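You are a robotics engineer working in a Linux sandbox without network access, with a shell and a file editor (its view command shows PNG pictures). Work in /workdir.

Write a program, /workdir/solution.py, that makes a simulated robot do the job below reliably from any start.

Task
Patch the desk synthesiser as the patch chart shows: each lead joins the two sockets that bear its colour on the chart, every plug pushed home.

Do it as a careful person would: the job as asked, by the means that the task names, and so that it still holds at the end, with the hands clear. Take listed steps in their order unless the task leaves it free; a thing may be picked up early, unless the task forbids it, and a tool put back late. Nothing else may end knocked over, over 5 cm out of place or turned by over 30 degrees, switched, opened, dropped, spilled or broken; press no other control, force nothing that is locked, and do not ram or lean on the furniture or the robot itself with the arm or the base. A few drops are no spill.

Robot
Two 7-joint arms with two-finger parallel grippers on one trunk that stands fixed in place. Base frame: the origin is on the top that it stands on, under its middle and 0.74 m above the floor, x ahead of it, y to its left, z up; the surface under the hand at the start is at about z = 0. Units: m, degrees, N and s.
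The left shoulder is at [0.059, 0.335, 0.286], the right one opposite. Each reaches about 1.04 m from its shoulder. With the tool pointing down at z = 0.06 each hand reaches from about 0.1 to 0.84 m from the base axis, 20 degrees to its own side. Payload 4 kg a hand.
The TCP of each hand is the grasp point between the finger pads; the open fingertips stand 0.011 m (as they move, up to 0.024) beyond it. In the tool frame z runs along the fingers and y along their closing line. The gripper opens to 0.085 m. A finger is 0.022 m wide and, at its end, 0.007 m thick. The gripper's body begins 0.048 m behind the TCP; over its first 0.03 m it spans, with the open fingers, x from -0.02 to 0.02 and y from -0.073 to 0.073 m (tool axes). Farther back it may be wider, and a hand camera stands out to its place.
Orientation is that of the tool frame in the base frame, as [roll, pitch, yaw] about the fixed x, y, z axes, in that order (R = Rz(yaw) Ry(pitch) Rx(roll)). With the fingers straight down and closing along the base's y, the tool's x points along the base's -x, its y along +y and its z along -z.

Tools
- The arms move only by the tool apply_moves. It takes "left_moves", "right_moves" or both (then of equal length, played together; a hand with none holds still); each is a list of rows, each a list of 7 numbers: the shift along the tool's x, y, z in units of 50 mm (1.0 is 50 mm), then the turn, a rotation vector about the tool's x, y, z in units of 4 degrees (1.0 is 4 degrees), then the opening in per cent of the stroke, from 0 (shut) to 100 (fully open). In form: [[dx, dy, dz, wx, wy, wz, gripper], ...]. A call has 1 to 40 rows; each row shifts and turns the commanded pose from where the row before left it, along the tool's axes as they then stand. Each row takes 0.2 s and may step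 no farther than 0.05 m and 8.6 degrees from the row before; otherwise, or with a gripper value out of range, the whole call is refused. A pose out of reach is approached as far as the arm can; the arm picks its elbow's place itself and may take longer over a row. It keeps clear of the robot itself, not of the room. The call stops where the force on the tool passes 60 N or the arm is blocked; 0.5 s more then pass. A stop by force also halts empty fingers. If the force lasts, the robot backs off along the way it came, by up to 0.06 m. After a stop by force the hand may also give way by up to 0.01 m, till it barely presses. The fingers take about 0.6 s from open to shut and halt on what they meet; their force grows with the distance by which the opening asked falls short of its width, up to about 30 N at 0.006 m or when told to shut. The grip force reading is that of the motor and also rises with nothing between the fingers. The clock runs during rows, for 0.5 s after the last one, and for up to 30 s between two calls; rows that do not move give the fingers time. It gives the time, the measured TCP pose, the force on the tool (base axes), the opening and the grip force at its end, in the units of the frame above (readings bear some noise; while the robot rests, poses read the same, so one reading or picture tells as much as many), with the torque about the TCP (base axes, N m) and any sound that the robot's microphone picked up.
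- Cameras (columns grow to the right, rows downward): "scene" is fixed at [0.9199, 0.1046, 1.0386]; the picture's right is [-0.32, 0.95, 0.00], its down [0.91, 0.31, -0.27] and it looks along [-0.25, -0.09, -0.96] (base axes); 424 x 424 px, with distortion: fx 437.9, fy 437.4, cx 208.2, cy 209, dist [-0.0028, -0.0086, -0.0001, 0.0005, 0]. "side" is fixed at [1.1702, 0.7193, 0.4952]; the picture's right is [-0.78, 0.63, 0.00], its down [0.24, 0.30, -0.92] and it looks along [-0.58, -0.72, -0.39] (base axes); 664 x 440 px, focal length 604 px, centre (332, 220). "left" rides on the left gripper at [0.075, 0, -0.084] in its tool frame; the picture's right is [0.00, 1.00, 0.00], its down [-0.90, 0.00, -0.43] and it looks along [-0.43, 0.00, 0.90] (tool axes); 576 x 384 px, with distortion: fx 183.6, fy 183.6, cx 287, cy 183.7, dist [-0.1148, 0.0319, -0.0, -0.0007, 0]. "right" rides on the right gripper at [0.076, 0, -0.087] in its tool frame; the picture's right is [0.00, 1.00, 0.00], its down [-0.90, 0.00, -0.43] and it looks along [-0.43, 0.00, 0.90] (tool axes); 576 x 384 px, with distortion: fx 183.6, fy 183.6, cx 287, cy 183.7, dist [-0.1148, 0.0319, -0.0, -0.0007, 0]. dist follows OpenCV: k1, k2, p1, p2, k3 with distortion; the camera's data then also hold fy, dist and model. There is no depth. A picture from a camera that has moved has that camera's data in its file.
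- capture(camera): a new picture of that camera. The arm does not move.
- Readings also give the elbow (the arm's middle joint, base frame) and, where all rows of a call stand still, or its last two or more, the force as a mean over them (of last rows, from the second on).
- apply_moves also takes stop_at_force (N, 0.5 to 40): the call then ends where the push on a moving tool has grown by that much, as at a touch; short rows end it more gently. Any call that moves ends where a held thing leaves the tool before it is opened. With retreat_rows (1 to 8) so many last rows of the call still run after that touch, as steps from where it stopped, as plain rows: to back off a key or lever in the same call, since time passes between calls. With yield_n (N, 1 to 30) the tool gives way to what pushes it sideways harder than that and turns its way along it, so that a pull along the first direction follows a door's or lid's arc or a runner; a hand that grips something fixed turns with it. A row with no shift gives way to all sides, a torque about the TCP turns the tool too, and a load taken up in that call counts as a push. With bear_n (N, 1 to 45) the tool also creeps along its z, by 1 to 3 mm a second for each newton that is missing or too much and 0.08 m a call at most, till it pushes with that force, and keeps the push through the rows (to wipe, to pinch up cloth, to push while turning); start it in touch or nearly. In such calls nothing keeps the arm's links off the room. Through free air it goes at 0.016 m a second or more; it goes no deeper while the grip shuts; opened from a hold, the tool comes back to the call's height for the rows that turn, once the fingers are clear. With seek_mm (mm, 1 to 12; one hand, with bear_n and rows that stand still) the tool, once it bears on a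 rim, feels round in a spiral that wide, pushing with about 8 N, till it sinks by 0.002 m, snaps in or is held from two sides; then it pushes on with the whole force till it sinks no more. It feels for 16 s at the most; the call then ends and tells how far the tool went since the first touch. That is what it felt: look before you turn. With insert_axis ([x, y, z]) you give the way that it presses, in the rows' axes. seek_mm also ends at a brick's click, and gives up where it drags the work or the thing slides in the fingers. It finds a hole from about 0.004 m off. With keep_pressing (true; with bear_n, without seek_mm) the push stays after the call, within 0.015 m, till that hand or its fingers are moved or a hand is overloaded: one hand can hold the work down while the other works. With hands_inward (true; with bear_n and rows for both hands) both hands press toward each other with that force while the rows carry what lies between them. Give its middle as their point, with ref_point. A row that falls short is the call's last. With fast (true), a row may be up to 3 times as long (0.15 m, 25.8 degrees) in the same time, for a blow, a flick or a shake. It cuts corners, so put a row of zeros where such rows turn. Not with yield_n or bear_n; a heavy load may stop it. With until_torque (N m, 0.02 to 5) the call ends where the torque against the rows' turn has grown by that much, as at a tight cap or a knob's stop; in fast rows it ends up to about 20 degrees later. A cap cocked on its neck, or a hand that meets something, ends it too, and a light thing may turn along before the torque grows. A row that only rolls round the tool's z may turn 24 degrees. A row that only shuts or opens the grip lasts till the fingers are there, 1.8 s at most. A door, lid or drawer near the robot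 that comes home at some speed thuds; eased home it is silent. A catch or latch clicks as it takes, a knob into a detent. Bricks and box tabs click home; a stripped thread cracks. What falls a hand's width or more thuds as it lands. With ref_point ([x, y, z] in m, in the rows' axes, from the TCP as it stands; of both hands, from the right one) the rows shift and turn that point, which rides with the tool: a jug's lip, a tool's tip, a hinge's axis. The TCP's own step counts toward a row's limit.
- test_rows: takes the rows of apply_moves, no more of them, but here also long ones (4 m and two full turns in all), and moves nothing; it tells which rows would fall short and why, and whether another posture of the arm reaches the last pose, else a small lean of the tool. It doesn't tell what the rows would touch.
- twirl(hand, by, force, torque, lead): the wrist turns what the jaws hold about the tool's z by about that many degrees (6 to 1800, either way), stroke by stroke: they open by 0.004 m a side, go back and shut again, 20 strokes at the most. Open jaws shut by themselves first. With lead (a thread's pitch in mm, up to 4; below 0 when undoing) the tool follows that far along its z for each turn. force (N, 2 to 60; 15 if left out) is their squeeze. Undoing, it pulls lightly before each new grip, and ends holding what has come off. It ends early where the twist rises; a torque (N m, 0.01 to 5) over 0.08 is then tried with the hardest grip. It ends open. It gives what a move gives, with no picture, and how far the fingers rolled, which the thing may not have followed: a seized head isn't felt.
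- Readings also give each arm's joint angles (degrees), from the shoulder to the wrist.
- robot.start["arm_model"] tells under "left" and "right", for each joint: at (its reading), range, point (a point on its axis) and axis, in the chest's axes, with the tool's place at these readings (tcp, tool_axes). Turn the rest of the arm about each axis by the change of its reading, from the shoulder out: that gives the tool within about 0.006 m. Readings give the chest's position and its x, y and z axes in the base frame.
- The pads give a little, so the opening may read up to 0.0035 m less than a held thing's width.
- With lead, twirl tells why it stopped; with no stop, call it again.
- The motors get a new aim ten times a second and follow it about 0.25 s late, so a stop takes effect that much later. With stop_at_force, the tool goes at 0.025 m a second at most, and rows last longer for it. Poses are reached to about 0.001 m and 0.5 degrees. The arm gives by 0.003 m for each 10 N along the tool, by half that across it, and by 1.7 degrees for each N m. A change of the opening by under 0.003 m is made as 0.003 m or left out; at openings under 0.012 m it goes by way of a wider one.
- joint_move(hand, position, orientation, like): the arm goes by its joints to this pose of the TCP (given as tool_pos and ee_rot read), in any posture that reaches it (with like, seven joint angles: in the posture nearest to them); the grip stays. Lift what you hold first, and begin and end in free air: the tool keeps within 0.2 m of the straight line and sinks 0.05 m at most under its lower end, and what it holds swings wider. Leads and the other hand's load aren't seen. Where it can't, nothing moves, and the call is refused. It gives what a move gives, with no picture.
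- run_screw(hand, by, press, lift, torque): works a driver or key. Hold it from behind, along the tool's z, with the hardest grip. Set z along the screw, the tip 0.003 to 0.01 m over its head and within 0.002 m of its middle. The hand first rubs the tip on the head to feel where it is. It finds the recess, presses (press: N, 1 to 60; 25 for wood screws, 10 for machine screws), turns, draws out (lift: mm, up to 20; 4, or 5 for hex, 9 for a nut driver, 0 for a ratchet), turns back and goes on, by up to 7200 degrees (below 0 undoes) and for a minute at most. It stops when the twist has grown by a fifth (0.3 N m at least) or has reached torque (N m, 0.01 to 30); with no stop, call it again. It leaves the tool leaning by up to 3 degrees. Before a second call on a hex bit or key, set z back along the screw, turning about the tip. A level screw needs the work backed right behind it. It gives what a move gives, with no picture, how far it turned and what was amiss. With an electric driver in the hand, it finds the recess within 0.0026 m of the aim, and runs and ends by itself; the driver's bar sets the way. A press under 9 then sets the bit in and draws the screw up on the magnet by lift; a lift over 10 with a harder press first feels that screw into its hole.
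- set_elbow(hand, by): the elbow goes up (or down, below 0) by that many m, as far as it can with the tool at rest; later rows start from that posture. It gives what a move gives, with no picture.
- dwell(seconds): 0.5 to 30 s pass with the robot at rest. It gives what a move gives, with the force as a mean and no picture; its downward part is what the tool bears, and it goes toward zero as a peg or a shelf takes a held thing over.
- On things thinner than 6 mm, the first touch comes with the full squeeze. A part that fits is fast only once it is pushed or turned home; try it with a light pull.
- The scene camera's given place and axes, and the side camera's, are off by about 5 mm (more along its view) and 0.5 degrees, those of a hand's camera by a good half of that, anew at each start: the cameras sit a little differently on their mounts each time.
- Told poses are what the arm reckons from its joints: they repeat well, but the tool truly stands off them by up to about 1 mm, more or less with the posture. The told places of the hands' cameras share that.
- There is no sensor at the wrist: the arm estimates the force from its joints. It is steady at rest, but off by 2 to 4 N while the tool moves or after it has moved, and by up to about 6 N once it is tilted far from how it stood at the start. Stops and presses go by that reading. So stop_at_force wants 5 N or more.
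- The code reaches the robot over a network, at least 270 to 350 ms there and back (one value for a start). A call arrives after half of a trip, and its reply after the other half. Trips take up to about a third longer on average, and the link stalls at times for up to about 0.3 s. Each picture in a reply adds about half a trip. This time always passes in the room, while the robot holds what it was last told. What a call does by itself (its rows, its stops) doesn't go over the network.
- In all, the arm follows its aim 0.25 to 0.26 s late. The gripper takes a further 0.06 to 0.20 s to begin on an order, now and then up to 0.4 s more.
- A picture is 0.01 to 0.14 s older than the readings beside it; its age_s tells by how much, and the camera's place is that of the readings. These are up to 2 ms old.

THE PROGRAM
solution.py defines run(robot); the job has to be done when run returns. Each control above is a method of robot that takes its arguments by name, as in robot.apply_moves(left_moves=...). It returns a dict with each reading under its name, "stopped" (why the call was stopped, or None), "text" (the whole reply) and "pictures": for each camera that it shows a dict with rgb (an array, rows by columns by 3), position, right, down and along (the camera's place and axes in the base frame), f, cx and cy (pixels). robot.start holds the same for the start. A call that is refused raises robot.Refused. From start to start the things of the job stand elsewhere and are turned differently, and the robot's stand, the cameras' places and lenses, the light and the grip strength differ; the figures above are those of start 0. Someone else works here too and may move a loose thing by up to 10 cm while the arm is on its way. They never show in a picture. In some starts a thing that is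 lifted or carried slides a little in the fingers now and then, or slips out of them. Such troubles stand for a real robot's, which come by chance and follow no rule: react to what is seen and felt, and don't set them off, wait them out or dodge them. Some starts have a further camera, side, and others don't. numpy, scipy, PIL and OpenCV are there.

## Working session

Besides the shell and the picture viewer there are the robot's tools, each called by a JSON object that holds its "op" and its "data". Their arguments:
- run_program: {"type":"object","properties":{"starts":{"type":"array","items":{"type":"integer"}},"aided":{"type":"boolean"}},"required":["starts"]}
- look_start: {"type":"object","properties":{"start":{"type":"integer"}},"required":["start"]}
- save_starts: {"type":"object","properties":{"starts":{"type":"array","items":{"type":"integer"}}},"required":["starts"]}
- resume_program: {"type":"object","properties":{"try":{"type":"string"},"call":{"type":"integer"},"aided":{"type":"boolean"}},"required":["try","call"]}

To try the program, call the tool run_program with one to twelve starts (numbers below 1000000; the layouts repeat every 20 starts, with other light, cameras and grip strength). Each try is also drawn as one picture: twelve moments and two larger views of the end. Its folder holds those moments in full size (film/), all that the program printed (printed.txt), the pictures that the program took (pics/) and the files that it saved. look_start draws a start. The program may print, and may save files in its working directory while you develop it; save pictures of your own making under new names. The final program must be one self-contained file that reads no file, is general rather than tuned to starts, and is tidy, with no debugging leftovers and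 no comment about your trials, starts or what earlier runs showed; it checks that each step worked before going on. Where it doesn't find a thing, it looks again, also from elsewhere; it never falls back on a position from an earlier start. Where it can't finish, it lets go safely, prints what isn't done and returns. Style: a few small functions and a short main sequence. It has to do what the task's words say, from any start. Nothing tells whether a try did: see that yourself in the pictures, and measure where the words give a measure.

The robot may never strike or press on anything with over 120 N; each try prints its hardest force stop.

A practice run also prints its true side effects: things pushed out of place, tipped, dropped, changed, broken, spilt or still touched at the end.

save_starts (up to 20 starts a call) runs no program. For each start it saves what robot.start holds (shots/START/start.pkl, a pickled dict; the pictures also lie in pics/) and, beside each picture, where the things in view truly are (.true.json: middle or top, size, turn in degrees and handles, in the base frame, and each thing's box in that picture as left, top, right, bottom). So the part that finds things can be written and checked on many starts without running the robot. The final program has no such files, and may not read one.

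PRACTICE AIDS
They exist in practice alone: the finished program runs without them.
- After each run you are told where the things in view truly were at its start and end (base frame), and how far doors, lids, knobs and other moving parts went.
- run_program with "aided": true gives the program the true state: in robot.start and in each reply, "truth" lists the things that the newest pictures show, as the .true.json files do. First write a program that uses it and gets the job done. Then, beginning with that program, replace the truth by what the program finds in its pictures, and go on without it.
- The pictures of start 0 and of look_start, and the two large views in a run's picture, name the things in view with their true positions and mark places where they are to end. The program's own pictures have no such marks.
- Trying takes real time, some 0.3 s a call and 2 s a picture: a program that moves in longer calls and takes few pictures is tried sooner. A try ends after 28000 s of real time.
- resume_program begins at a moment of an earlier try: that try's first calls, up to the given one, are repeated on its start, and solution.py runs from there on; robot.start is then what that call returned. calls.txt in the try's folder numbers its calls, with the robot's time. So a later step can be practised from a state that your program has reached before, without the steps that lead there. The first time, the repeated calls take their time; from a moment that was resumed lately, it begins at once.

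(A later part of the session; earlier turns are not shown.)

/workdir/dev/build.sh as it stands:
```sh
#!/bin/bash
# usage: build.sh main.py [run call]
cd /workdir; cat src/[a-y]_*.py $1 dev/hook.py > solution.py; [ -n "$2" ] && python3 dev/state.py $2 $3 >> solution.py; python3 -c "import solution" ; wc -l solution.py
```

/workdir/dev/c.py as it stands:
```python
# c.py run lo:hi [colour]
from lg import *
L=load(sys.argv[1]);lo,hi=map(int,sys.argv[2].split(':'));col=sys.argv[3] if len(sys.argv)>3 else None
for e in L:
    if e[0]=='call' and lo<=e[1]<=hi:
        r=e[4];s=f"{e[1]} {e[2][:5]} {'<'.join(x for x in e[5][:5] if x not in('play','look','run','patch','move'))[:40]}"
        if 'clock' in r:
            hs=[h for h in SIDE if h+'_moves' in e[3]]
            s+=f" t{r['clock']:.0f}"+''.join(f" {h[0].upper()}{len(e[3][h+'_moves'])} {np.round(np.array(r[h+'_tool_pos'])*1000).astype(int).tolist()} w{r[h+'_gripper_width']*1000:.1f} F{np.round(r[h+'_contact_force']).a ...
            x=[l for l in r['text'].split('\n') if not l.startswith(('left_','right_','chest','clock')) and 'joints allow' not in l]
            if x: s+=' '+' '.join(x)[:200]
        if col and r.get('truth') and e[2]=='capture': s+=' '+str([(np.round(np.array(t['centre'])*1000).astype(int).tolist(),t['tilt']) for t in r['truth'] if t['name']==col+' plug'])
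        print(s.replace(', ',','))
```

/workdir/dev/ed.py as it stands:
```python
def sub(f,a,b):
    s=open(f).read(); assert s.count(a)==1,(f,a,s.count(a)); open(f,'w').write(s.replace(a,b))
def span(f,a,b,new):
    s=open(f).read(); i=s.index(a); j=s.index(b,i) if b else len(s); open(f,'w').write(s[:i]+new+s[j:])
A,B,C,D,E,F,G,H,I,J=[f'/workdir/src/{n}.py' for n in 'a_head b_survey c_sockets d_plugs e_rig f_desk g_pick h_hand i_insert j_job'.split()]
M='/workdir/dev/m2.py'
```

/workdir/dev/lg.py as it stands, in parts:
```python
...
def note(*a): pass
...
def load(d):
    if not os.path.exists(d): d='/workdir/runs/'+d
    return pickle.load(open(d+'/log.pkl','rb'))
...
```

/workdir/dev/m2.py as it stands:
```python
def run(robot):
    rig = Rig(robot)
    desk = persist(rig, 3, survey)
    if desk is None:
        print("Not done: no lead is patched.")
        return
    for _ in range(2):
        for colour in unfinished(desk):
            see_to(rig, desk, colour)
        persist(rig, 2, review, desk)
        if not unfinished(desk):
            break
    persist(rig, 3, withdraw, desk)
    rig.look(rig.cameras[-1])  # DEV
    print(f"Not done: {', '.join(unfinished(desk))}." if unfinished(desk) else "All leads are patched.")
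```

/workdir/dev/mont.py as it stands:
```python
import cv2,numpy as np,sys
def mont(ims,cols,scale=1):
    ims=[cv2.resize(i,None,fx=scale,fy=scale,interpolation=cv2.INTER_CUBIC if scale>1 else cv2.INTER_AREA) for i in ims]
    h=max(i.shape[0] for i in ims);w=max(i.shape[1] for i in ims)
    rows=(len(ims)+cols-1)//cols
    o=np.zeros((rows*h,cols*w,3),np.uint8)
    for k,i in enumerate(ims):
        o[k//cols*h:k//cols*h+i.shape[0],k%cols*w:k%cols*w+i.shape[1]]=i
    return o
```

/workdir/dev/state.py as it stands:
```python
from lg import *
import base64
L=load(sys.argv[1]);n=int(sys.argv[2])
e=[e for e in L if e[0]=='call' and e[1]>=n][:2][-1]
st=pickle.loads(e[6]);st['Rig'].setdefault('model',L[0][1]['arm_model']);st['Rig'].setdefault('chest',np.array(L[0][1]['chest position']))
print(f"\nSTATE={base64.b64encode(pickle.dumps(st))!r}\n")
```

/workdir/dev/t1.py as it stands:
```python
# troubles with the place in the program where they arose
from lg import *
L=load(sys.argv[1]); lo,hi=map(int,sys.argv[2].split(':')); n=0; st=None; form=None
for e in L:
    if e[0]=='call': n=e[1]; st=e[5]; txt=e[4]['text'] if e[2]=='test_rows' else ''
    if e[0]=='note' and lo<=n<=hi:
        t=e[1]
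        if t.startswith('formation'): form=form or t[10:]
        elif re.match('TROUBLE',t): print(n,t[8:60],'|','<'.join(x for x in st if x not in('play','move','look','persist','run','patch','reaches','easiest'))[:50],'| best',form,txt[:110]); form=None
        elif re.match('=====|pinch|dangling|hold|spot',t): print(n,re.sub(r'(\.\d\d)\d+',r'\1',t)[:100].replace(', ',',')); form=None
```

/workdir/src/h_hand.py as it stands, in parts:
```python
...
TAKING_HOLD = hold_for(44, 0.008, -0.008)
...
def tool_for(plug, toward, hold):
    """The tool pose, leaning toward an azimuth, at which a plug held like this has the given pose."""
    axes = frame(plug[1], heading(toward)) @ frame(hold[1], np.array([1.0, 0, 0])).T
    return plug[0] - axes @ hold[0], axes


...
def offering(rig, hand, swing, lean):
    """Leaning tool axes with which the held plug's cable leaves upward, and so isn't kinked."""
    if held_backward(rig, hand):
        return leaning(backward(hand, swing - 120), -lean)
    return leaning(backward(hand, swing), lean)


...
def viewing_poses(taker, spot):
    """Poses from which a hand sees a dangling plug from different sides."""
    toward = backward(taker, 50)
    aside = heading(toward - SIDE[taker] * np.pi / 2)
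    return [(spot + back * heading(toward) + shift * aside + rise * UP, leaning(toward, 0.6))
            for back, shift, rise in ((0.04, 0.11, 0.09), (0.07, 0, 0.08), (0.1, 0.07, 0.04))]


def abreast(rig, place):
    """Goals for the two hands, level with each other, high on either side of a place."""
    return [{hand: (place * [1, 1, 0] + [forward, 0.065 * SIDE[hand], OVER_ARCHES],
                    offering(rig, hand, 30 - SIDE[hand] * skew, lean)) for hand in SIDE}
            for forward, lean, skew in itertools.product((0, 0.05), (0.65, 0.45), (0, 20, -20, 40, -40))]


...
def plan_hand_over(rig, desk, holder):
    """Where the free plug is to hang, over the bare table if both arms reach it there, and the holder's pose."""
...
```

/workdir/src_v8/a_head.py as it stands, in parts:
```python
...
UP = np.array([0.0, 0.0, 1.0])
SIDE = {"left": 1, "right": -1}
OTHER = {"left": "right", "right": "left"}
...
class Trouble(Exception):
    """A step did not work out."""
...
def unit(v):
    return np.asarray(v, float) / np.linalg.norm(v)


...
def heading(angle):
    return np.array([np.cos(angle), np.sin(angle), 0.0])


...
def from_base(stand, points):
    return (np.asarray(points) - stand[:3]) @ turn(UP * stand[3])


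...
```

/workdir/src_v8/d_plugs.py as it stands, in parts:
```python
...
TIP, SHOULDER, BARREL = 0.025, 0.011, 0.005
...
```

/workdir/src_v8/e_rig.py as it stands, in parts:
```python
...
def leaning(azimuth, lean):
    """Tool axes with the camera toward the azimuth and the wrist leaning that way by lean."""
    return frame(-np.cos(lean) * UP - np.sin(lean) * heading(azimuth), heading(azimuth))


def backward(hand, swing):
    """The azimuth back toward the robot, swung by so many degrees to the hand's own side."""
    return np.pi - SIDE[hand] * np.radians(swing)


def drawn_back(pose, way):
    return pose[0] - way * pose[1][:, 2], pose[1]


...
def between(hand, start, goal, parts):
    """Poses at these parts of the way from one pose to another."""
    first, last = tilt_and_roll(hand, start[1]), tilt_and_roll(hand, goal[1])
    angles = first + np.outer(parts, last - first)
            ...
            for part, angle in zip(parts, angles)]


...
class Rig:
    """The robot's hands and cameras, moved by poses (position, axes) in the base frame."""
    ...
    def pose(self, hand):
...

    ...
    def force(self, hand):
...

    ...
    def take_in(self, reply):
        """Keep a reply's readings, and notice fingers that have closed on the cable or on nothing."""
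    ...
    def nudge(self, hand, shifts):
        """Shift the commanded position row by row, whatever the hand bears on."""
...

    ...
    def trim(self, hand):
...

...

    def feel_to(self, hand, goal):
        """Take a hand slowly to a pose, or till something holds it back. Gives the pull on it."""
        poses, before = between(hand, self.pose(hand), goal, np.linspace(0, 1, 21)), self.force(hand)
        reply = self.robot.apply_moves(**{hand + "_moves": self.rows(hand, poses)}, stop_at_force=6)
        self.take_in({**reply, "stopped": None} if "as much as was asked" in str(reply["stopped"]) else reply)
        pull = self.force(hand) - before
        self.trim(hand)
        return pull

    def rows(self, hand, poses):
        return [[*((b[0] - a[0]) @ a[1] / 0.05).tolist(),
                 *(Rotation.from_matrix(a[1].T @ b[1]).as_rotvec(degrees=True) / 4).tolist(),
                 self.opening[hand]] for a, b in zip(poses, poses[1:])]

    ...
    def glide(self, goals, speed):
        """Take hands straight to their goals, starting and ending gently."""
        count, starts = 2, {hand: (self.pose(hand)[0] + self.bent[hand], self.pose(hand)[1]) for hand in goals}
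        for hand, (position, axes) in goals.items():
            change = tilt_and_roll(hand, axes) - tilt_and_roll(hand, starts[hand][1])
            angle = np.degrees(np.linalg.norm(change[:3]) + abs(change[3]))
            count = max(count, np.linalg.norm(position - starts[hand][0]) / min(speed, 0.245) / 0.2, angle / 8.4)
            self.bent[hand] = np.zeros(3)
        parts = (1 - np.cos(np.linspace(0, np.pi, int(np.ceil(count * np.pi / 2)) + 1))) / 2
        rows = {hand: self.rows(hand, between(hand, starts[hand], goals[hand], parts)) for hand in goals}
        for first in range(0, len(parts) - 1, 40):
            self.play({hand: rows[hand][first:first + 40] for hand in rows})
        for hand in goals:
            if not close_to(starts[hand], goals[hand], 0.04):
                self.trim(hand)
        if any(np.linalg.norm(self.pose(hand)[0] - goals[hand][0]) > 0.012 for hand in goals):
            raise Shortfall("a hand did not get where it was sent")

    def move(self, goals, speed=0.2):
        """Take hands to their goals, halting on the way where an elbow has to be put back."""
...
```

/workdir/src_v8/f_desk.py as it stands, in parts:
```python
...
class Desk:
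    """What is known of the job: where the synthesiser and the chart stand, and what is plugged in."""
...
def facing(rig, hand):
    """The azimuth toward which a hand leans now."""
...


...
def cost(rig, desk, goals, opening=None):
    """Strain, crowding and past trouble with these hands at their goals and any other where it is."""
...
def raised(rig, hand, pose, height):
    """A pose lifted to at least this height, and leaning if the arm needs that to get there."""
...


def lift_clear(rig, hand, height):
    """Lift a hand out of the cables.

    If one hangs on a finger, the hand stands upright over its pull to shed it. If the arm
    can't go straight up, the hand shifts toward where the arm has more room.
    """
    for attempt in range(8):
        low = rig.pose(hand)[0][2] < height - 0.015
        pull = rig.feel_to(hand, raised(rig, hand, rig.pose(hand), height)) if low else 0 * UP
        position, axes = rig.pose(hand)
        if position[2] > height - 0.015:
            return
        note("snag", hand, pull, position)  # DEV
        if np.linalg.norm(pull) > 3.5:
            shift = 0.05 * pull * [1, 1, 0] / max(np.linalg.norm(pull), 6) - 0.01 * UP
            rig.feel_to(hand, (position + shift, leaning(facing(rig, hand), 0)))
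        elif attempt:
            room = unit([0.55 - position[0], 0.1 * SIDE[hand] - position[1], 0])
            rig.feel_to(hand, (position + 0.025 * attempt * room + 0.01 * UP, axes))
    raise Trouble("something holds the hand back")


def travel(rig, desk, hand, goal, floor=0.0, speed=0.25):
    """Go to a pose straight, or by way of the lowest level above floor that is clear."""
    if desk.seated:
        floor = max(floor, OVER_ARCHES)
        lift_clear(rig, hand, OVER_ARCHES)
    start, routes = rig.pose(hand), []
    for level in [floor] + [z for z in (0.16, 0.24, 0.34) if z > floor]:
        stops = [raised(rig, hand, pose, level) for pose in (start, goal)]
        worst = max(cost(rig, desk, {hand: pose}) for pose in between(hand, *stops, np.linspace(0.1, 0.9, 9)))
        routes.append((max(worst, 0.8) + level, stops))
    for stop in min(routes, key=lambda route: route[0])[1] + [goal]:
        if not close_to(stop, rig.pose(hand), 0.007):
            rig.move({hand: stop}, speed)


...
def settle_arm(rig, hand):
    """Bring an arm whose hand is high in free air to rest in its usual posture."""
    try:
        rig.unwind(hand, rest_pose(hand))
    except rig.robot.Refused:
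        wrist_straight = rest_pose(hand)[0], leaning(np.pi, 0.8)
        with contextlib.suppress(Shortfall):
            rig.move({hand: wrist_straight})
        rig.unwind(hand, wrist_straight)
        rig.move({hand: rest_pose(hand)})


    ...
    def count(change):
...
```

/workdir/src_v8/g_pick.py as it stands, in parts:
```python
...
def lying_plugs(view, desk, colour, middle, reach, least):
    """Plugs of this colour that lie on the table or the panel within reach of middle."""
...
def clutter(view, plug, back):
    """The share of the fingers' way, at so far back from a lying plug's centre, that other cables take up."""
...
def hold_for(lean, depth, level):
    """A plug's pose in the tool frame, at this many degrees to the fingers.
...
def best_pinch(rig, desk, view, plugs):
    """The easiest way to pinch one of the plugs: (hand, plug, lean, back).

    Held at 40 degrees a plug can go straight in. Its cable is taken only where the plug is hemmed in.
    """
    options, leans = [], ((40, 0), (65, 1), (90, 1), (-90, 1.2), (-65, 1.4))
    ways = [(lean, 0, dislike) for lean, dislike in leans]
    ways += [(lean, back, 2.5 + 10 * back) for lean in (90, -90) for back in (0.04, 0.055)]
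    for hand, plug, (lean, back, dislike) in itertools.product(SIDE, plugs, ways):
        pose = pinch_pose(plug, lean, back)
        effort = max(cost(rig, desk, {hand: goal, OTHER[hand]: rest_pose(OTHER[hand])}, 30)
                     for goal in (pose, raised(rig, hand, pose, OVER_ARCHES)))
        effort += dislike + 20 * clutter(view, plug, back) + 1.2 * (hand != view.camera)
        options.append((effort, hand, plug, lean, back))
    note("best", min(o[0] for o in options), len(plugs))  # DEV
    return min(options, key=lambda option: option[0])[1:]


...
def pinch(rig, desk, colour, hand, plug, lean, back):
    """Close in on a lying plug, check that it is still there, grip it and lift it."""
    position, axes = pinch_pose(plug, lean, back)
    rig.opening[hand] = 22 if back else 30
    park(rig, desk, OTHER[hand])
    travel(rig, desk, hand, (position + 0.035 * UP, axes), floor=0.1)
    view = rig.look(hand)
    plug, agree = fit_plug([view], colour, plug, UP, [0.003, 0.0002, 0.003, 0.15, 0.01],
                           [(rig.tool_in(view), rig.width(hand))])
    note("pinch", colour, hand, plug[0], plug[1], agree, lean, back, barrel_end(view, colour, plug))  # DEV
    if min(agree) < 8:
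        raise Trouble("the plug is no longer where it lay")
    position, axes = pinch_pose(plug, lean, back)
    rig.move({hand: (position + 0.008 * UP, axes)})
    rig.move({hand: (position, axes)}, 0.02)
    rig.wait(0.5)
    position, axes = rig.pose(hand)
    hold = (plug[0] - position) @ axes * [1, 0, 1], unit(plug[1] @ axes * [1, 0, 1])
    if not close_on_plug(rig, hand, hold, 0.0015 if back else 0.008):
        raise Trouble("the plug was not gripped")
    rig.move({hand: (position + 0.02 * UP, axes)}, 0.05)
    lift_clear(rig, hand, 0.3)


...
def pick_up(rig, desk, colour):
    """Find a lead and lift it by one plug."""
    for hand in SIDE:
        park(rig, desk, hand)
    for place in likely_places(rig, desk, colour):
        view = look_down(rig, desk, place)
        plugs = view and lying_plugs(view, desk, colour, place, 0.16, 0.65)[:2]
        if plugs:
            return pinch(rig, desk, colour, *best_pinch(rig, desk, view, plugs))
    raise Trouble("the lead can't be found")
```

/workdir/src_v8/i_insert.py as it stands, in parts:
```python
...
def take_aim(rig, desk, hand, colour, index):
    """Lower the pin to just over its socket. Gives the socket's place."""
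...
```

```bash
cd /workdir && python3 - <<'EOF'
import sys; sys.path.insert(0,'dev')
from ed import *
# pinch: pass over plugs that can't be got at, feel the last of the way down
sub(G,'''    """The easiest way to pinch one of the plugs: (hand, plug, lean, back).
''','''    """The easiest way to pinch one of the plugs: (hand, plug, lean, back), or None if no way is clear.
''')
sub(G,'''        effort += dislike + 20 * clutter(view, plug, back) + 1.2 * (hand != view.camera)
        options.append((effort, hand, plug, lean, back))
    note("best", min(o[0] for o in options), len(plugs))  # DEV
    return min(options, key=lambda option: option[0])[1:]
''','''        if effort < 5:
            effort += dislike + 20 * clutter(view, plug, back) + 1.2 * (hand != view.camera)
            options.append((effort, hand, plug, lean, back))
    note("best", min([o[0] for o in options] + [99]), len(plugs))  # DEV
    return min(options, key=lambda option: option[0])[1:] if options else None
''')
sub(G,'''    travel(rig, desk, hand, (position + 0.035 * UP, axes), floor=0.1)
''','''    travel(rig, desk, hand, (position + 0.09 * UP, axes), floor=0.1)
    if rig.feel_to(hand, (position + 0.035 * UP, axes)):
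        raise Trouble("something is in the way to the plug")
''')
sub(G,'''        plugs = view and lying_plugs(view, desk, colour, place, 0.16, 0.65)[:2]
        if plugs:
            return pinch(rig, desk, colour, *best_pinch(rig, desk, view, plugs))
    raise Trouble("the lead can't be found")
''','''        way = view and best_pinch(rig, desk, view, lying_plugs(view, desk, colour, place, 0.16, 0.65)[:2])
        if way:
            return pinch(rig, desk, colour, *way)
    raise Trouble("the lead can't be found where a hand gets at it")
''')
# guarded moves
span(E,'    def feel_to(','    def rows(','''    def take_aim(self, hand):
        """The pose that a hand was last sent to, from which its next rows count."""
        position, axes = self.pose(hand)
        position, self.bent[hand] = position + self.bent[hand], np.zeros(3)
        return position, axes

    def feel_to(self, hand, goal):
        """Take a hand slowly to a pose. Tells if something held it back, and then gives way to that."""
        rows = self.rows(hand, between(hand, self.take_aim(hand), goal, np.linspace(0, 1, 21)))
        reply = self.robot.apply_moves(**{hand + "_moves": rows}, stop_at_force=6)
        touched = "as much as was asked" in str(reply["stopped"])
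        self.take_in({**reply, "stopped": None} if touched else reply)
        if touched and np.linalg.norm(self.force(hand)) > 6:
            self.nudge(hand, [0.004 * unit(self.force(hand))] * 2)
        self.trim(hand)
        return touched

''')
sub(E,'def take_aim(self','def sent_to(self'); sub(E,'self.take_aim(hand), goal','self.sent_to(hand), goal')
sub(E,'''        count, starts = 2, {hand: (self.pose(hand)[0] + self.bent[hand], self.pose(hand)[1]) for hand in goals}
''','''        count, starts = 2, {hand: self.sent_to(hand) for hand in goals}
''')
sub(E,'''angle / 8.4)
            self.bent[hand] = np.zeros(3)
''','''angle / 8.4)
''')
span(F,'def lift_clear(','def travel(','''def lift_clear(rig, hand, height):
    """Lift a hand out of the cables.

    If one hangs on a finger, the hand stands upright and steps aside, each time another way, to shed it.
    If the arm can't go straight up, the hand shifts toward where the arm has more room.
    """
    for attempt, swing in enumerate(np.radians([0, 0, 90, -110, -110, 180, 130, 0])):
        low = rig.pose(hand)[0][2] < height - 0.015
        caught = low and rig.feel_to(hand, raised(rig, hand, rig.pose(hand), height))
        (position, axes), toward = rig.pose(hand), facing(rig, hand)
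        if position[2] > height - 0.015:
            return
        note("snag", hand, caught, rig.force(hand), position)  # DEV
        if caught:
            rig.feel_to(hand, (position + 0.04 * heading(toward + swing) - 0.01 * UP, leaning(toward, 0)))
        elif attempt:
            room = unit([0.55 - position[0], 0.1 * SIDE[hand] - position[1], 0])
            rig.feel_to(hand, (position + 0.025 * attempt * room + 0.01 * UP, axes))
    raise Trouble("something holds the hand back")


''')
sub(I,'''    with contextlib.suppress(Shortfall):
        rig.move({hand: drawn_back(rig.pose(hand), 0.035)}, 0.08)
    lift_clear''','''    rig.feel_to(hand, drawn_back(rig.pose(hand), 0.035))
    lift_clear''')
EOF
cat > dev/z1.py <<'EOF'
from lg import *
st=pickle.load(open('dev/stands.pkl','rb'))
class R: pass
for s in (15,1,0,6,12,19):
  r=R();r.start=pickle.load(open(f'shots/{s}/start.pkl','rb'));rig=Rig(r);desk=Desk(*st[s])
  for holder in SIDE:
    taker=OTHER[holder]; rig.opening={h:0 for h in SIDE}
    out=[]
    for lean in (-90,-65):
      rig.held={holder:hold_for(lean,BARREL,-0.013),taker:None}
      spot,above=plan_hand_over(rig,desk,holder)
      poses=viewing_poses(taker,spot)[:2]+[tool_for((spot,-UP),backward(taker,50),TAKING_HOLD)]
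      e=max(cost(rig,desk,{holder:above,taker:p},50) for p in poses)
      rig.held[taker]=TAKING_HOLD
      ab=min(cost(rig,desk,g) for g in abreast(rig,spot))
      spot2,above2=plan_hand_over(rig,desk,taker)
      ab2=min(cost(rig,desk,g) for g in abreast(rig,spot2))
      axes=offering(rig,holder,50,0.7); away=unit(axes[:,2]*[-1,-1,0])
      dr=[round(float(cost(rig,desk,{taker:above2,holder:(spot2+0.04*away+[a,SIDE[holder]*a,0.05],axes)})),1) for a in (0,0.015,0.03,0.045)]
      out.append(f"{lean}: {from_base(desk.synth,spot).round(2)} {e:.1f} ab {ab:.1f} -> {from_base(desk.synth,spot2).round(2)} {ab2:.1f} {dr}")
    print(s,round(np.degrees(desk.synth[3])),holder,' | '.join(out))
EOF
python3 dev/z1.py
```

```text
15 -48 left -90: [-0.08  0.26  0.16] 0.8 ab 0.0 -> [ 0.   -0.22  0.16] 0.5 [0.0, 0.0, 0.0, 0.0] | -65: [-0.08  0.26  0.16] 0.8 ab 0.0 -> [ 0.   -0.22  0.16] 0.5 [0.0, 0.0, 0.0, 0.0]
15 -48 right -90: [ 0.   -0.26  0.16] 0.3 ab 0.0 -> [-0.08  0.22  0.16] 0.0 [0.0, 0.0, 0.0, 0.0] | -65: [ 0.   -0.26  0.16] 0.3 ab 0.0 -> [-0.08  0.22  0.16] 0.0 [0.0, 0.0, 0.0, 0.0]
1 2 left -90: [-0.04  0.26  0.16] 0.4 ab 0.0 -> [-0.08 -0.26  0.16] 0.0 [0.0, 0.0, 0.0, 0.0] | -65: [-0.04  0.26  0.16] 0.4 ab 0.0 -> [-0.08 -0.26  0.16] 0.0 [0.0, 0.0, 0.0, 0.0]
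1 2 right -90: [-0.08 -0.26  0.16] 0.2 ab 0.0 -> [-0.08  0.22  0.16] 0.1 [0.5, 0.6, 0.6, 0.7] | -65: [-0.08 -0.26  0.16] 0.2 ab 0.0 -> [-0.08  0.22  0.16] 0.1 [0.5, 0.6, 0.6, 0.7]
0 -2 left -90: [-0.04  0.26  0.16] 0.4 ab 0.0 -> [-0.04 -0.26  0.16] 0.0 [0.1, 0.1, 0.2, 0.3] | -65: [-0.04  0.26  0.16] 0.4 ab 0.0 -> [-0.04 -0.26  0.16] 0.0 [0.1, 0.1, 0.2, 0.3]
0 -2 right -90: [-0.04 -0.26  0.16] 0.2 ab 0.0 -> [-0.08  0.22  0.16] 0.0 [0.3, 0.4, 0.4, 0.5] | -65: [-0.04 -0.26  0.16] 0.2 ab 0.0 -> [-0.08  0.22  0.16] 0.0 [0.3, 0.4, 0.4, 0.5]
6 -3 left -90: [-0.04  0.26  0.16] 0.1 ab 0.0 -> [-0.04 -0.26  0.16] 0.0 [0.0, 0.0, 0.0, 0.0] | -65: [-0.04  0.26  0.16] 0.1 ab 0.0 -> [-0.04 -0.26  0.16] 0.0 [0.0, 0.0, 0.0, 0.0]
6 -3 right -90: [-0.04 -0.26  0.16] 0.0 ab 0.0 -> [-0.04  0.22  0.16] 0.1 [0.4, 0.4, 0.4, 0.4] | -65: [-0.04 -0.26  0.16] 0.0 ab 0.0 -> [-0.04  0.22  0.16] 0.1 [0.4, 0.4, 0.4, 0.4]
12 -1 left -90: [-0.04  0.26  0.16] 0.1 ab 0.0 -> [-0.04 -0.26  0.16] 0.0 [0.2, 0.2, 0.2, 0.2] | -65: [-0.04  0.26  0.16] 0.1 ab 0.0 -> [-0.04 -0.26  0.16] 0.0 [0.2, 0.2, 0.2, 0.2]
12 -1 right -90: [-0.04 -0.26  0.16] 0.1 ab 0.0 -> [-0.08  0.26  0.16] 0.1 [0.3, 0.3, 0.3, 0.3] | -65: [-0.04 -0.26  0.16] 0.1 ab 0.0 -> [-0.08  0.26  0.16] 0.1 [0.3, 0.3, 0.3, 0.3]
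19 -1 left -90: [-0.04  0.26  0.16] 0.0 ab 0.0 -> [-0.04 -0.26  0.16] 0.0 [0.1, 0.1, 0.1, 0.1] | -65: [-0.04  0.26  0.16] 0.0 ab 0.0 -> [-0.04 -0.26  0.16] 0.0 [0.1, 0.1, 0.1, 0.1]
19 -1 right -90: [-0.04 -0.26  0.16] 0.0 ab 0.0 -> [-0.04  0.26  0.16] 0.0 [0.2, 0.2, 0.2, 0.2] | -65: [-0.04 -0.26  0.16] 0.0 ab 0.0 -> [-0.04  0.26  0.16] 0.0 [0.2, 0.2, 0.2, 0.2]
```

```bash
cd /workdir && python3 - <<'EOF'
import sys; sys.path.insert(0,'dev')
from ed import *
sub(E,'''        rows = self.rows(hand, between(hand, self.sent_to(hand), goal, np.linspace(0, 1, 21)))
''','''        self.goals[hand] = goal
        rows = self.rows(hand, between(hand, self.sent_to(hand), goal, np.linspace(0, 1, 21)))
''')
EOF
dev/build.sh dev/m2.py
```

```text
1708 solution.py
```

{"op": "run_program", "data": {"starts": [275,295,101]}}

```text
start 275: the program ran to its end; ended at 2523 s after 1286 calls; force stops 0; side effects: none; picture: runs/038_start275/film.png
truly, at the start (base frame, m): red patch lead middle [0.124, -0.19, 0.002]; red plug middle [0.215, -0.185, 0.005], turned 115.0 degrees; red plug middle [0.202, -0.143, 0.005], turned 108.0 degrees; yellow patch lead middle [0.753, 0.055, 0.002]; yellow plug middle [0.689, -0.011, 0.005], turned 130.0 degrees; yellow plug middle [0.666, 0.027, 0.005], turned 126.0 degrees; blue patch lead middle [0.217, -0.269, 0.002]; blue plug middle [0.296, -0.224, 0.005], turned -51.0 degrees; blue plug middle [0.265, -0.192, 0.005], turned 137.0 degrees; green patch lead middle [0.569, 0.256, 0.002]; green plug middle [0.55, 0.167, 0.005], turned 156.0 degrees; green plug middle [0.51, 0.186, 0.005], turned -110.0 degrees; orange patch lead middle [0.252, -0.365, 0.002]; orange plug middle [0.327, -0.314, 0.005], turned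 142.0 degrees; orange plug middle [0.295, -0.285, 0.005], turned 140.0 degrees; purple patch lead middle [0.678, 0.173, 0.002]
truly, at the end (base frame, m): red patch lead middle [0.429, -0.16, 0.149]; red plug middle [0.4, -0.189, 0.063], turned 41.0 degrees; red plug middle [0.441, -0.152, 0.063], turned 151.0 degrees; yellow patch lead middle [0.403, -0.121, 0.089]; yellow plug middle [0.373, -0.159, 0.063], turned -115.0 degrees; yellow plug middle [0.426, -0.054, 0.063], turned -102.0 degrees; blue patch lead middle [0.42, -0.098, 0.078]; blue plug middle [0.413, -0.122, 0.063], turned -102.0 degrees; blue plug middle [0.466, -0.017, 0.063], turned -46.0 degrees; green patch lead middle [0.475, -0.034, 0.144]; green plug middle [0.507, 0.02, 0.063], turned 111.0 degrees; green plug middle [0.454, -0.084, 0.063], turned -15.0 degrees; orange patch lead middle [0.515, -0.091, 0.137]; orange plug middle [0.481, -0.115, 0.063], turned 95.0 degrees; orange plug middle [0.494, -0.047, 0.063], turned 178.0 degrees; purple patch lead middle [0.568, -0.062, 0.086]
patch: something is in the way to the plug
patch: the plug slipped in the left hand
patch: the plug slipped in the left hand
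patch: the plug slipped in the right hand
patch: the dangling plug was missed
patch: the dangling plug was missed
patch: the dangling plug was missed
patch: the dangling plug was missed
patch: the dangling plug was missed
patch: the dangling plug was missed
patch: the plug is no longer where it lay
patch: the plug is no longer where it lay
patch: the plug was not gripped
patch: the plug slipped in the left hand
patch: no way for the hands is clear
All leads are patched.

start 295: the program ran to its end; ended at 2695 s after 1359 calls; force stops 0; side effects: none; picture: runs/038_start295/film.png
truly, at the start (base frame, m): red patch lead middle [0.124, -0.19, 0.002]; red plug middle [0.215, -0.185, 0.005], turned 115.0 degrees; red plug middle [0.202, -0.142, 0.005], turned 108.0 degrees; yellow patch lead middle [0.753, 0.055, 0.002]; yellow plug middle [0.689, -0.011, 0.005], turned 130.0 degrees; yellow plug middle [0.666, 0.027, 0.005], turned 126.0 degrees; blue patch lead middle [0.217, -0.269, 0.002]; blue plug middle [0.296, -0.224, 0.005], turned -51.0 degrees; blue plug middle [0.265, -0.192, 0.005], turned 137.0 degrees; green patch lead middle [0.569, 0.256, 0.002]; green plug middle [0.55, 0.167, 0.005], turned 156.0 degrees; green plug middle [0.51, 0.186, 0.005], turned -110.0 degrees; orange patch lead middle [0.252, -0.365, 0.002]; orange plug middle [0.327, -0.314, 0.005], turned 142.0 degrees; orange plug middle [0.295, -0.285, 0.005], turned 140.0 degrees; purple patch lead middle [0.678, 0.173, 0.002]
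truly, at the end (base frame, m): red patch lead middle [0.403, -0.181, 0.086]; red plug middle [0.441, -0.152, 0.063], turned 79.0 degrees; red plug middle [0.401, -0.189, 0.063], turned 148.0 degrees; yellow patch lead middle [0.406, -0.122, 0.09]; yellow plug middle [0.373, -0.159, 0.063], turned -112.0 degrees; yellow plug middle [0.426, -0.054, 0.063], turned -78.0 degrees; blue patch lead middle [0.453, -0.073, 0.145]; blue plug middle [0.413, -0.121, 0.063], turned 52.0 degrees; blue plug middle [0.466, -0.017, 0.063], turned 117.0 degrees; green patch lead middle [0.485, -0.039, 0.143]; green plug middle [0.507, 0.02, 0.063], turned 127.0 degrees; green plug middle [0.454, -0.084, 0.063], turned -41.0 degrees; orange patch lead middle [0.514, -0.091, 0.14]; orange plug middle [0.481, -0.114, 0.063], turned 130.0 degrees; orange plug middle [0.494, -0.047, 0.063], turned 152.0 degrees; purple patch lead middle [0.562, -0.056, 0.089]
patch: the plug sits badly in the right hand
patch: no way for the hands is clear
patch: no way for the hands is clear
patch: the plug sits badly in the right hand
patch: the dangling plug was missed
patch: the plug sits badly in the right hand
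patch: the dangling plug was missed
patch: the plug slipped in the right hand
patch: the plug sits badly in the right hand
patch: the plug sits badly in the right hand
patch: the plug slipped in the left hand
All leads are patched.

start 101: the program ran to its end; ended at 1884 s after 960 calls; force stops 0; side effects: none; picture: runs/038_start101/film.png
truly, at the start (base frame, m): red patch lead middle [0.467, -0.232, 0.003]; red plug middle [0.479, -0.141, 0.005], turned 5.0 degrees; red plug middle [0.434, -0.148, 0.005], turned 6.0 degrees; yellow patch lead middle [0.679, 0.367, 0.002]; yellow plug middle [0.661, 0.278, 0.005], turned 163.0 degrees; yellow plug middle [0.621, 0.296, 0.005], turned 158.0 degrees; blue patch lead middle [0.516, -0.268, 0.004]; blue plug middle [0.563, -0.186, 0.005], turned 163.0 degrees; blue plug middle [0.521, -0.18, 0.005], turned 161.0 degrees; green patch lead middle [0.428, 0.355, 0.002]; green plug middle [0.466, 0.272, 0.005], turned -167.0 degrees; green plug middle [0.423, 0.264, 0.005], turned -73.0 degrees; orange patch lead middle [0.7, -0.226, 0.002]; orange plug middle [0.695, -0.135, 0.005], turned -159.0 degrees; orange plug middle [0.653, -0.148, 0.005], turned -161.0 degrees; purple patch lead middle [0.546, 0.353, 0.002]
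truly, at the end (base frame, m): red patch lead middle [0.652, -0.004, 0.147]; red plug middle [0.641, -0.04, 0.063], turned 55.0 degrees; red plug middle [0.64, 0.015, 0.063], turned 122.0 degrees; yellow patch lead middle [0.601, 0.017, 0.089]; yellow plug middle [0.6, -0.041, 0.063], turned -63.0 degrees; yellow plug middle [0.556, 0.068, 0.063], turned -11.0 degrees; blue patch lead middle [0.552, 0.041, 0.121]; blue plug middle [0.598, 0.014, 0.064], turned 110.0 degrees; blue plug middle [0.555, 0.123, 0.063], turned -46.0 degrees; green patch lead middle [0.613, 0.144, 0.113]; green plug middle [0.597, 0.069, 0.063], turned -44.0 degrees; green plug middle [0.553, 0.178, 0.063], turned -172.0 degrees; orange patch lead middle [0.66, 0.114, 0.112]; orange plug middle [0.596, 0.124, 0.063], turned -92.0 degrees; orange plug middle [0.638, 0.07, 0.063], turned 32.0 degrees; purple patch lead middle [0.655, 0.178, 0.109]
patch: the plug slipped in the right hand
patch: the pin does not find its socket
patch: the plug sits badly in the left hand
All leads are patched.
```

```bash
cd /workdir && python3 dev/t1.py 038_start275 0:2000 | cut -c1-150
```

```text
58 ===== purple 97.8
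66 patch something is in the way to the plug 109.4 | feel_to<pinch<pick_up<take_both<see_to | best 0.2 0 20 
80 pinch purple left [0.62,0.10,0.00] [-0.76,-0.64,0.0] [18] 90 0 -0.00
87 spot left 0.73 (8,2)
96 dangling 0.89 [0.00,0.01,-0.01] [-0.08,0.15,-0.98]
105 spot right 1.2 (3,0)
123 dangling 0.99 [-0.01,0.01,0.0] [0.08,0.15,-0.98]
142 hold right 0.3 [6,13] [-13.6,43.7,44.0] [-10.3,42.8,48.4]
146 hold left 1.3 [12,10] [-13.6,43.7,44.0] [-14.0,43.8,43.4]
200 ===== red 350.1
232 pinch red left [0.20,-0.14,0.00] [0.95,0.30,-0.00] [23] -90 0 0.00
238 spot left 0.73 (8,0)
247 dangling 0.94 [0.01,-0.00,-0.00] [0.08,0.15,-0.98]
257 spot right 1.14 (5,0)
261 patch the plug slipped in the left hand 476.5 | glide<take_up<side_by_side<let_dangle<hand_over | best 0.2 0 20 
261 spot right 1.2 (3,0)
277 dangling 0.81 [-0.02,0.00,-0.01] [-0.17,0.0,-0.98]
302 hold right 0.3 [6,6] [-13.6,43.7,44.0] [-14.2,44.1,43.2]
306 hold left -0.2 [10,7] [-13.6,43.7,44.0] [-11.3,42.4,45.4]
361 ===== orange 649.6
382 pinch orange right [0.32,-0.31,0.00] [0.66,0.75,0.00] [23] 90 0 -0.00
388 spot right 1.20 (5,0)
402 dangling 0.96 [0.00,-0.01,-0.00] [-0.08,-0.15,-0.98]
411 spot left 0.75 (9,0)
417 patch the plug slipped in the left hand 761.9 | glide<take_up<side_by_side<let_dangle<hand_over | best 0.54 17 20 
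419 spot right 1.20 (5,0)
430 dangling 0.91 [-0.00,0.0,-0.00] [-0.08,-0.15,-0.98]
439 spot left 0.75 (9,0)
454 dangling 0.88 [-0.01,-0.00,0.01] [-0.10,-0.33,-0.93]
474 hold right -0.2 [10,11] [-13.6,43.7,44.0] [-12.2,43.2,47.4]
478 hold left -0.2 [8,7] [-13.6,43.7,44.0] [-11.3,42.3,46.4]
530 ===== green 967.1
546 pinch green left [0.55,0.16,0.00] [-0.42,-0.90,0.00] [24] 40 0 0.00
552 spot left 0.75 (8,3)
561 dangling 0.89 [-0.00,0.02,-0.00] [-0.08,0.15,-0.98]
580 hold right -0.5 [8,10] [-13.6,43.7,44.0] [-11.2,42.9,48.3]
585 hold left 1.8 [8,16] [-20.0,42.6,40.1] [-19.4,43.4,41.4]
638 ===== blue 1176.8
665 pinch blue left [0.26,-0.19,0.00] [0.71,0.70,-0.00] [20] -90 0 0.00
671 spot left 0.73 (8,0)
681 dangling 0.94 [0.01,-0.00,-0.00] [0.08,0.15,-0.98]
689 spot right 1.14 (5,0)
693 patch the plug slipped in the right hand 1293.9 | glide<take_up<side_by_side<let_dangle<hand_over | best 0.2 0 20 
693 spot left 0.73 (8,0)
708 dangling 0.86 [0.00,0.01,-0.03] [0.08,0.15,-0.98]
716 spot right 1.2 (3,0)
734 dangling 0.97 [-0.03,0.02,0.00] [-0.28,0.20,-0.93]
743 patch the dangling plug was missed 1374.6 | glide<take_dangling<hand_over<take_both | best 0.2 0 6 
743 spot right 1.20 (5,0)
758 dangling 0.97 [-0.03,0.01,0.00] [-0.28,0.20,-0.93]
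767 patch the dangling plug was missed 1420.8 | glide<take_dangling<hand_over<take_both | best 0.2 0 6 
767 spot right 1.20 (5,1)
777 dangling 0.97 [-0.03,0.01,0.0] [-0.28,0.20,-0.93]
785 patch the dangling plug was missed 1461.2 | glide<take_dangling<hand_over<take_both | best 0.2 0 6 
785 spot right 1.41 (11,0)
803 dangling 0.98 [-0.03,0.01,0.00] [-0.28,0.20,-0.93]
812 patch the dangling plug was missed 1514.2 | trim<glide<take_dangling<hand_over<take_both | best 0.2 0 6 
812 spot right 1.42 (4,0)
827 dangling 0.98 [-0.03,0.01,0.0] [-0.28,0.20,-0.93]
835 patch the dangling plug was missed 1559.2 | glide<take_dangling<hand_over<take_both | best 0.2 0 6 
835 spot right 1.43 (5,1)
846 dangling 0.96 [-0.03,0.01,-0.00] [-0.35,0.0,-0.93]
854 patch the dangling plug was missed 1600.1 | glide<take_dangling<hand_over<take_both | best 0.2 0 6 
869 ===== blue 1659.3
881 pinch blue left [0.51,-0.14,0.00] [-0.93,0.34,0.0] [0] -90 0.05 None
881 patch the plug is no longer where it lay 1689.8 | pinch<pick_up<take_both<see_to | best None 
899 pinch blue right [0.51,-0.15,0.00] [-0.98,0.17,0.0] [0] 90 0.05 None
899 patch the plug is no longer where it lay 1746.9 | pinch<pick_up<take_both<see_to | best None 
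915 pinch blue right [0.64,-0.03,0.00] [0.12,0.99,-0.00] [22] 90 0.05 -0.00
920 patch the plug was not gripped 1808.0 | grip<close_on_plug<pinch<pick_up<take_both | best None 
936 pinch blue left [0.65,-0.03,0.00] [0.27,0.96,-0.00] [24] -90 0 0.00
942 spot left 0.73 (8,2)
951 dangling 0.99 [0.01,-0.01,0.01] [0.36,-0.55,-0.75]
958 dangling 0.98 [0.0,0.0,0.0] [0.36,-0.55,-0.75]
970 spot right 1.14 (5,0)
974 patch the plug slipped in the left hand 1930.6 | glide<take_up<side_by_side<let_dangle<hand_over | best 0.2 0 20 
976 spot right 1.2 (3,0)
985 dangling 0.69 [-0.07,0.0,0.08] [0.16,0.63,-0.75]
985 patch no way for the hands is clear 1958.5 | find_dangling<hand_over<take_both<see_to | best 4.61 60 78 
985 spot right 1.20 (5,0)
998 dangling 0.72 [-0.07,0.0,0.07] [0.16,0.63,-0.75]
1015 dangling 0.95 [-0.00,0.00,-0.01] [-0.17,0.0,-0.98]
1046 hold right 0.8 [6,7] [-13.6,43.7,44.0] [-12.3,43.9,44.4]
1051 hold left 1.0 [11,11] [-13.6,43.7,44.0] [-10.2,43.1,49.3]
1106 ===== yellow 2182.2
1122 pinch yellow left [0.66,0.02,0.00] [-0.84,-0.53,0.00] [23] 90 0 -0.00
1128 spot left 0.73 (8,2)
1137 dangling 0.93 [0.00,-0.01,-0.01] [-0.08,-0.15,-0.98]
1147 spot right 1.2 (3,0)
1168 dangling 0.98 [0.00,0.00,-0.03] [0.08,0.15,-0.98]
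1193 hold right -0.5 [12,7] [-13.6,43.7,44.0] [-11.0,42.7,51.1]
1197 hold left -0.2 [9,9] [-13.6,43.7,44.0] [-12.5,42.6,44.9]
```

```bash
cd /workdir && python3 dev/c.py 038_start275 62:67 none q | cut -c1-260; python3 dev/c.py 038_start275 250:266 none q | cut -c1-300; python3 dev/c.py 038_start275 409:419 none | cut -c1-300;  python3 dev/c.py 038_start275 685:694 none | cut -c1-300; python3 dev/t1.py 038_start295 0:2000 | cut -c1-150
```

```text
62 set_e trim<glide<travel<visit t104
63 apply glide<travel<visit t105 L4 [639,185,119] w85.3 F[-4,-2,3] q[-10,61,-58,66,50,77,94]
64 captu look_down<pick_up<take_both
65 apply glide<travel<pinch t108 L4 [595,133,115] w25.5 F[-1,1,-1] q[-6,59,-58,74,49,73,87]
66 apply feel_to<pinch<pick_up<take_both t109 L20 [596,133,106] w26.0 F[-2,0,0] q[-6,59,-58,74,50,72,87] stopped in row 5 (left hand): the force on the tool changed by as much as was asked; the commanded pose now lies on the row's line,as far along as the tool
67 apply grip<let_go<back_off<persist t110 L1 [596,133,105] w26.0 F[-2,0,0] q[-6,59,-58,74,50,72,87]
250 captu take_dangling<hand_over<take_both
251 test_ reaches<easiest<take_dangling<hand_over<
252 apply glide<take_dangling<hand_over t463 R6 [590,133,170] w42.5 F[0,0,-2] q[7,52,-52,98,114,24,98]
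253 apply grip<close_on_plug<take_dangling<hand_ov t464 R1 [590,132,170] w9.2 F[0,0,-2] q[7,52,-52,98,114,24,98]
254 test_ reaches<easiest<take_up<side_by_side<han
255 apply glide<take_up<side_by_side t467 L8 [590,215,270] w9.5 F[-2,-1,2] q[-40,58,-79,74,22,71,65] R8 [590,86,270] w9.2 F[0,0,-2] q[9,42,-57,85,68,48,123]
256 set_e trim<glide<take_up<side_by_side t469
257 set_e trim<glide<take_up<side_by_side t470
258 test_ reaches<easiest<take_up<side_by_side<let
259 apply glide<take_up<side_by_side t473 L4 [590,216,270] w9.5 F[-3,-2,1] q[-39,52,-68,75,11,69,74] R4 [590,86,270] w9.2 F[0,1,1] q[5,48,-71,85,78,57,119]
260 test_ reaches<easiest<take_up<side_by_side<let
261 apply glide<take_up<side_by_side t476 L14 [445,-9,269] w2.7 F[-2,0,2] q[-12,43,-67,85,15,62,64] R14 [446,-139,269] w9.2 F[0,0,0] q[-33,27,-90,117,60,55,102]
262 test_ reaches<easiest<take_up<side_by_side<let
263 apply glide<take_up<side_by_side t480 L8 [446,-9,270] w2.7 F[-3,-3,0] q[-21,37,-68,99,6,41,52] R8 [445,-138,270] w9.2 F[1,0,0] q[-48,34,-102,127,74,44,114]
264 set_e trim<glide<take_up<side_by_side t481
265 test_ reaches<easiest<take_up<side_by_side<let
266 apply glide<take_up<side_by_side t483 L4 [426,10,269] w2.7 F[-3,-2,-1] q[-28,41,-80,104,19,41,40] R4 [427,-120,270] w9.2 F[-2,0,-2] q[-46,32,-103,128,73,43,111]
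409 test_ reaches<easiest<take_up<side_by_side<han
410 apply glide<take_up<side_by_side t750 L11 [342,-169,271] w9.5 F[-4,-1,0] R11 [343,-298,270] w9.5 F[-1,2,2]
411 set_e trim<glide<take_up<side_by_side t752
412 test_ reaches<easiest<take_up<side_by_side<let
413 apply glide<take_up<side_by_side t755 L4 [393,-168,269] w9.5 F[-4,-1,1] R4 [393,-298,271] w9.5 F[-3,1,-1]
414 test_ reaches<easiest<take_up<side_by_side<let
415 apply glide<take_up<side_by_side t757 L6 [434,-79,270] w9.5 F[-2,-1,0] R6 [434,-209,270] w9.5 F[-1,-2,0]
416 set_e trim<glide<take_up<side_by_side t759
417 apply glide<take_up<side_by_side t762 L16 [546,158,270] w0.0 F[-3,-2,1] R16 [546,28,269] w9.5 F[-1,-2,0] heard: thud stopped in row 13 (left hand): the held thing left the tool; the commanded pose is now the measured one
418 apply grip<let_go<back_off<persist t763 L1 [546,158,270] w26.0 F[-3,-4,2]
419 apply feel_to<let_go<back_off<persist<see_to t768 L20 [528,168,298] w26.0 F[0,-1,0]
685 test_ reaches<easiest<take_dangling<hand_over<
686 apply glide<take_dangling<hand_over t1283 R5 [590,131,169] w42.5 F[0,1,-1]
687 apply grip<close_on_plug<take_dangling<hand_ov t1285 R1 [590,131,169] w9.2 F[0,1,-1]
688 test_ reaches<easiest<take_up<side_by_side<han
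689 apply glide<take_up<side_by_side t1288 L9 [590,216,270] w9.5 F[-2,0,2] R9 [591,86,270] w9.2 F[0,0,0]
690 test_ reaches<easiest<take_up<side_by_side<let
691 apply glide<take_up<side_by_side t1290 L4 [590,216,270] w9.5 F[-1,-2,1] R4 [591,86,270] w9.2 F[2,-1,-1]
692 test_ reaches<easiest<take_up<side_by_side<let
693 apply glide<take_up<side_by_side t1294 L12 [466,24,270] w9.5 F[-1,-1,1] R12 [466,-106,271] w3.2 F[0,0,-2]
694 test_ reaches<easiest<take_up<side_by_side<let
62 ===== purple 108.8
70 pinch purple left [0.59,0.13,0.00] [-0.77,-0.63,0.0] [16] 90 0 -0.00
76 spot left 0.73 (8,2)
85 dangling 0.96 [0.00,-0.01,-0.00] [-0.08,-0.15,-0.98]
96 spot right 1.2 (3,0)
116 dangling 0.97 [-0.00,0.00,-0.02] [0.08,0.15,-0.98]
135 hold right 1.8 [9,11] [-13.6,43.7,44.0] [-13.4,44.6,43.7]
139 hold left 1.3 [13,4] [-13.6,43.7,44.0] [-20.1,45.6,38.4]
143 hold left 0.5 [12,5] [-20.1,45.6,38.4] [-16.3,45.1,41.3]
197 ===== red 353.9
227 pinch red left [0.21,-0.18,0.00] [0.95,0.29,-0.00] [24] -90 0 0.00
233 spot left 0.73 (8,0)
243 dangling 0.88 [-0.01,-0.01,-0.00] [-0.17,0.0,-0.98]
253 spot right 1.16 (5,0)
270 dangling 0.79 [-0.00,0.02,-0.00] [0.17,0.0,-0.98]
293 hold right 0.3 [9,7] [-13.6,43.7,44.0] [-9.1,43.3,55.8]
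293 patch the plug sits badly in the right hand 550.8 | measure_hold<inspect<see_to | best None 
293 spot left 0.75 (9,0)
314 dangling 0.89 [-0.01,-0.01,-0.00] [-0.10,-0.33,-0.93]
315 patch no way for the hands is clear 589.5 | take_dangling<hand_over<take_both | best 3.87 4 6 right hand would fall short: row 9, 10, 18 (row 9: j
315 spot left 0.85 (9,1)
327 dangling 0.90 [-0.01,-0.01,-0.00] [-0.10,-0.33,-0.93]
327 patch no way for the hands is clear 623.1 | find_dangling<hand_over<take_both<see_to | best 4.12 4 6 
327 spot left 1.18 (0,0)
340 dangling 0.94 [-0.01,-0.01,-0.00] [-0.10,-0.33,-0.93]
361 hold right 0.0 [7,6] [-13.6,43.7,44.0] [-10.0,43.7,52.7]
361 patch the plug sits badly in the right hand 690.9 | measure_hold<inspect<see_to | best None 
361 spot left 1.18 (0,0)
383 dangling 0.97 [-0.03,-0.00,0.01] [-0.65,0.10,-0.75]
390 dangling 0.95 [0.0,0.0,-0.00] [-0.65,0.10,-0.75]
398 patch the dangling plug was missed 757.0 | glide<take_dangling<hand_over<take_both | best 0.4 3 6 
398 spot left 1.2 (0,3)
412 dangling 0.97 [-0.03,-0.01,0.01] [-0.65,-0.10,-0.75]
420 dangling 0.97 [0.0,0.0,0.0] [-0.65,-0.10,-0.75]
444 hold right -7.2 [3,0] [-13.6,43.7,44.0] [-12.2,36.3,44.2]
449 hold right 0.8 [9,0] [-12.2,36.3,44.2] [-11.7,37.4,46.1]
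449 patch the plug sits badly in the right hand 851.7 | measure_hold<inspect<see_to | best None 
449 spot left 1.2 (0,3)
472 dangling 0.96 [-0.03,-0.02,0.02] [-0.75,-0.22,-0.62]
479 dangling 0.95 [-0.00,-0.00,0.0] [-0.57,0.31,-0.75]
488 patch the dangling plug was missed 920.3 | glide<take_dangling<hand_over<take_both | best 0.4 3 6 
509 ===== red 989.5
527 pinch red left [0.13,-0.17,0.00] [0.78,0.62,-0.00] [18] -90 0 0.00
533 spot left 0.73 (8,0)
542 dangling 0.92 [0.02,0.03,0.03] [-0.44,0.48,-0.75]
550 dangling 0.90 [0.0,0.0,0.00] [-0.65,0.42,-0.62]
560 spot right 1.16 (5,0)
577 dangling 0.87 [-0.06,0.00,0.00] [0.15,-0.48,-0.85]
584 dangling 0.93 [-0.00,0.00,0.00] [0.10,-0.33,-0.93]
608 hold right 0.8 [8,8] [-13.6,43.7,44.0] [-16.9,45.5,42.0]
612 hold left -0.5 [17,8] [-13.6,43.7,44.0] [-16.1,43.5,43.1]
664 ===== orange 1298.6
684 pinch orange right [0.32,-0.31,0.00] [0.67,0.73,0.00] [19] 90 0 -0.00
690 spot right 1.22 (7,0)
702 dangling 0.97 [0.01,-0.01,-0.00] [0.0,0.0,-1.0]
712 spot left 0.75 (9,0)
729 dangling 0.92 [-0.01,-0.01,0.01] [0.08,-0.15,-0.98]
749 hold right 1.0 [9,10] [-13.6,43.7,44.0] [-11.1,44.1,48.1]
754 hold left 1.8 [17,9] [-13.6,43.7,44.0] [-11.6,44.1,47.4]
808 ===== green 1576.8
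824 pinch green left [0.55,0.16,0.00] [-0.42,-0.90,0.00] [21] 40 0 0.00
830 spot left 0.75 (9,0)
841 dangling 0.87 [-0.00,0.03,-0.00] [-0.17,0.0,-0.98]
856 patch the plug slipped in the right hand 1687.9 | glide<take_up<inspect | best 0.2 0 6 
859 spot left 0.75 (9,0)
879 dangling 0.85 [-0.01,0.02,-0.01] [-0.08,0.15,-0.98]
899 hold right -0.5 [8,11] [-13.6,43.7,44.0] [-7.9,42.4,53.1]
899 patch the plug sits badly in the right hand 1773.8 | measure_hold<inspect<see_to | best None 
899 spot left 0.75 (9,0)
918 dangling 0.86 [-0.01,0.00,-0.00] [0.0,0.0,-1.0]
936 hold right -0.7 [12,5] [-13.6,43.7,44.0] [-8.4,40.7,52.1]
936 patch the plug sits badly in the right hand 1834.1 | measure_hold<inspect<see_to | best None 
936 spot left 0.75 (9,0)
955 dangling 0.88 [-0.01,0.00,-0.00] [-0.08,0.15,-0.98]
973 hold right -1.2 [14,10] [-13.6,43.7,44.0] [-9.3,41.7,51.5]
978 hold left 0.3 [11,12] [-18.6,42.4,40.2] [-16.7,41.8,43.8]
1030 ===== blue 2016.0
1057 pinch blue left [0.26,-0.19,0.00] [0.70,0.70,-0.00] [17] -90 0 0.00
1063 spot left 0.73 (8,0)
1073 dangling 0.92 [0.01,-0.00,-0.00] [0.0,0.0,-1.0]
1081 spot right 1.16 (5,0)
1089 patch the plug slipped in the left hand 2146.7 | glide<take_up<drop_plug<let_dangle<hand_over | best 0.2 0 20 
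1091 spot right 1.2 (3,0)
1106 dangling 0.88 [-0.02,0.0,0.00] [-0.08,0.15,-0.98]
1125 hold right 1.0 [15,10] [-13.6,43.7,44.0] [-9.7,44.2,49.6]
1130 hold left 3.3 [13,10] [-13.6,43.7,44.0] [-12.7,45.5,44.4]
1184 ===== yellow 2345.8
1199 pinch yellow left [0.66,0.02,0.00] [-0.84,-0.53,0.0] [23] 90 0 -0.00
1205 spot left 0.73 (8,2)
1214 dangling 0.95 [0.00,-0.00,-0.01] [0.0,0.0,-1.0]
1224 spot right 1.2 (3,0)
1244 dangling 0.97 [0.00,0.00,-0.02] [0.08,0.15,-0.98]
1266 hold right 0.0 [11,7] [-13.6,43.7,44.0] [-10.2,42.7,51.7]
1270 hold left 0.3 [13,11] [-13.6,43.7,44.0] [-14.2,43.8,45.4]
```

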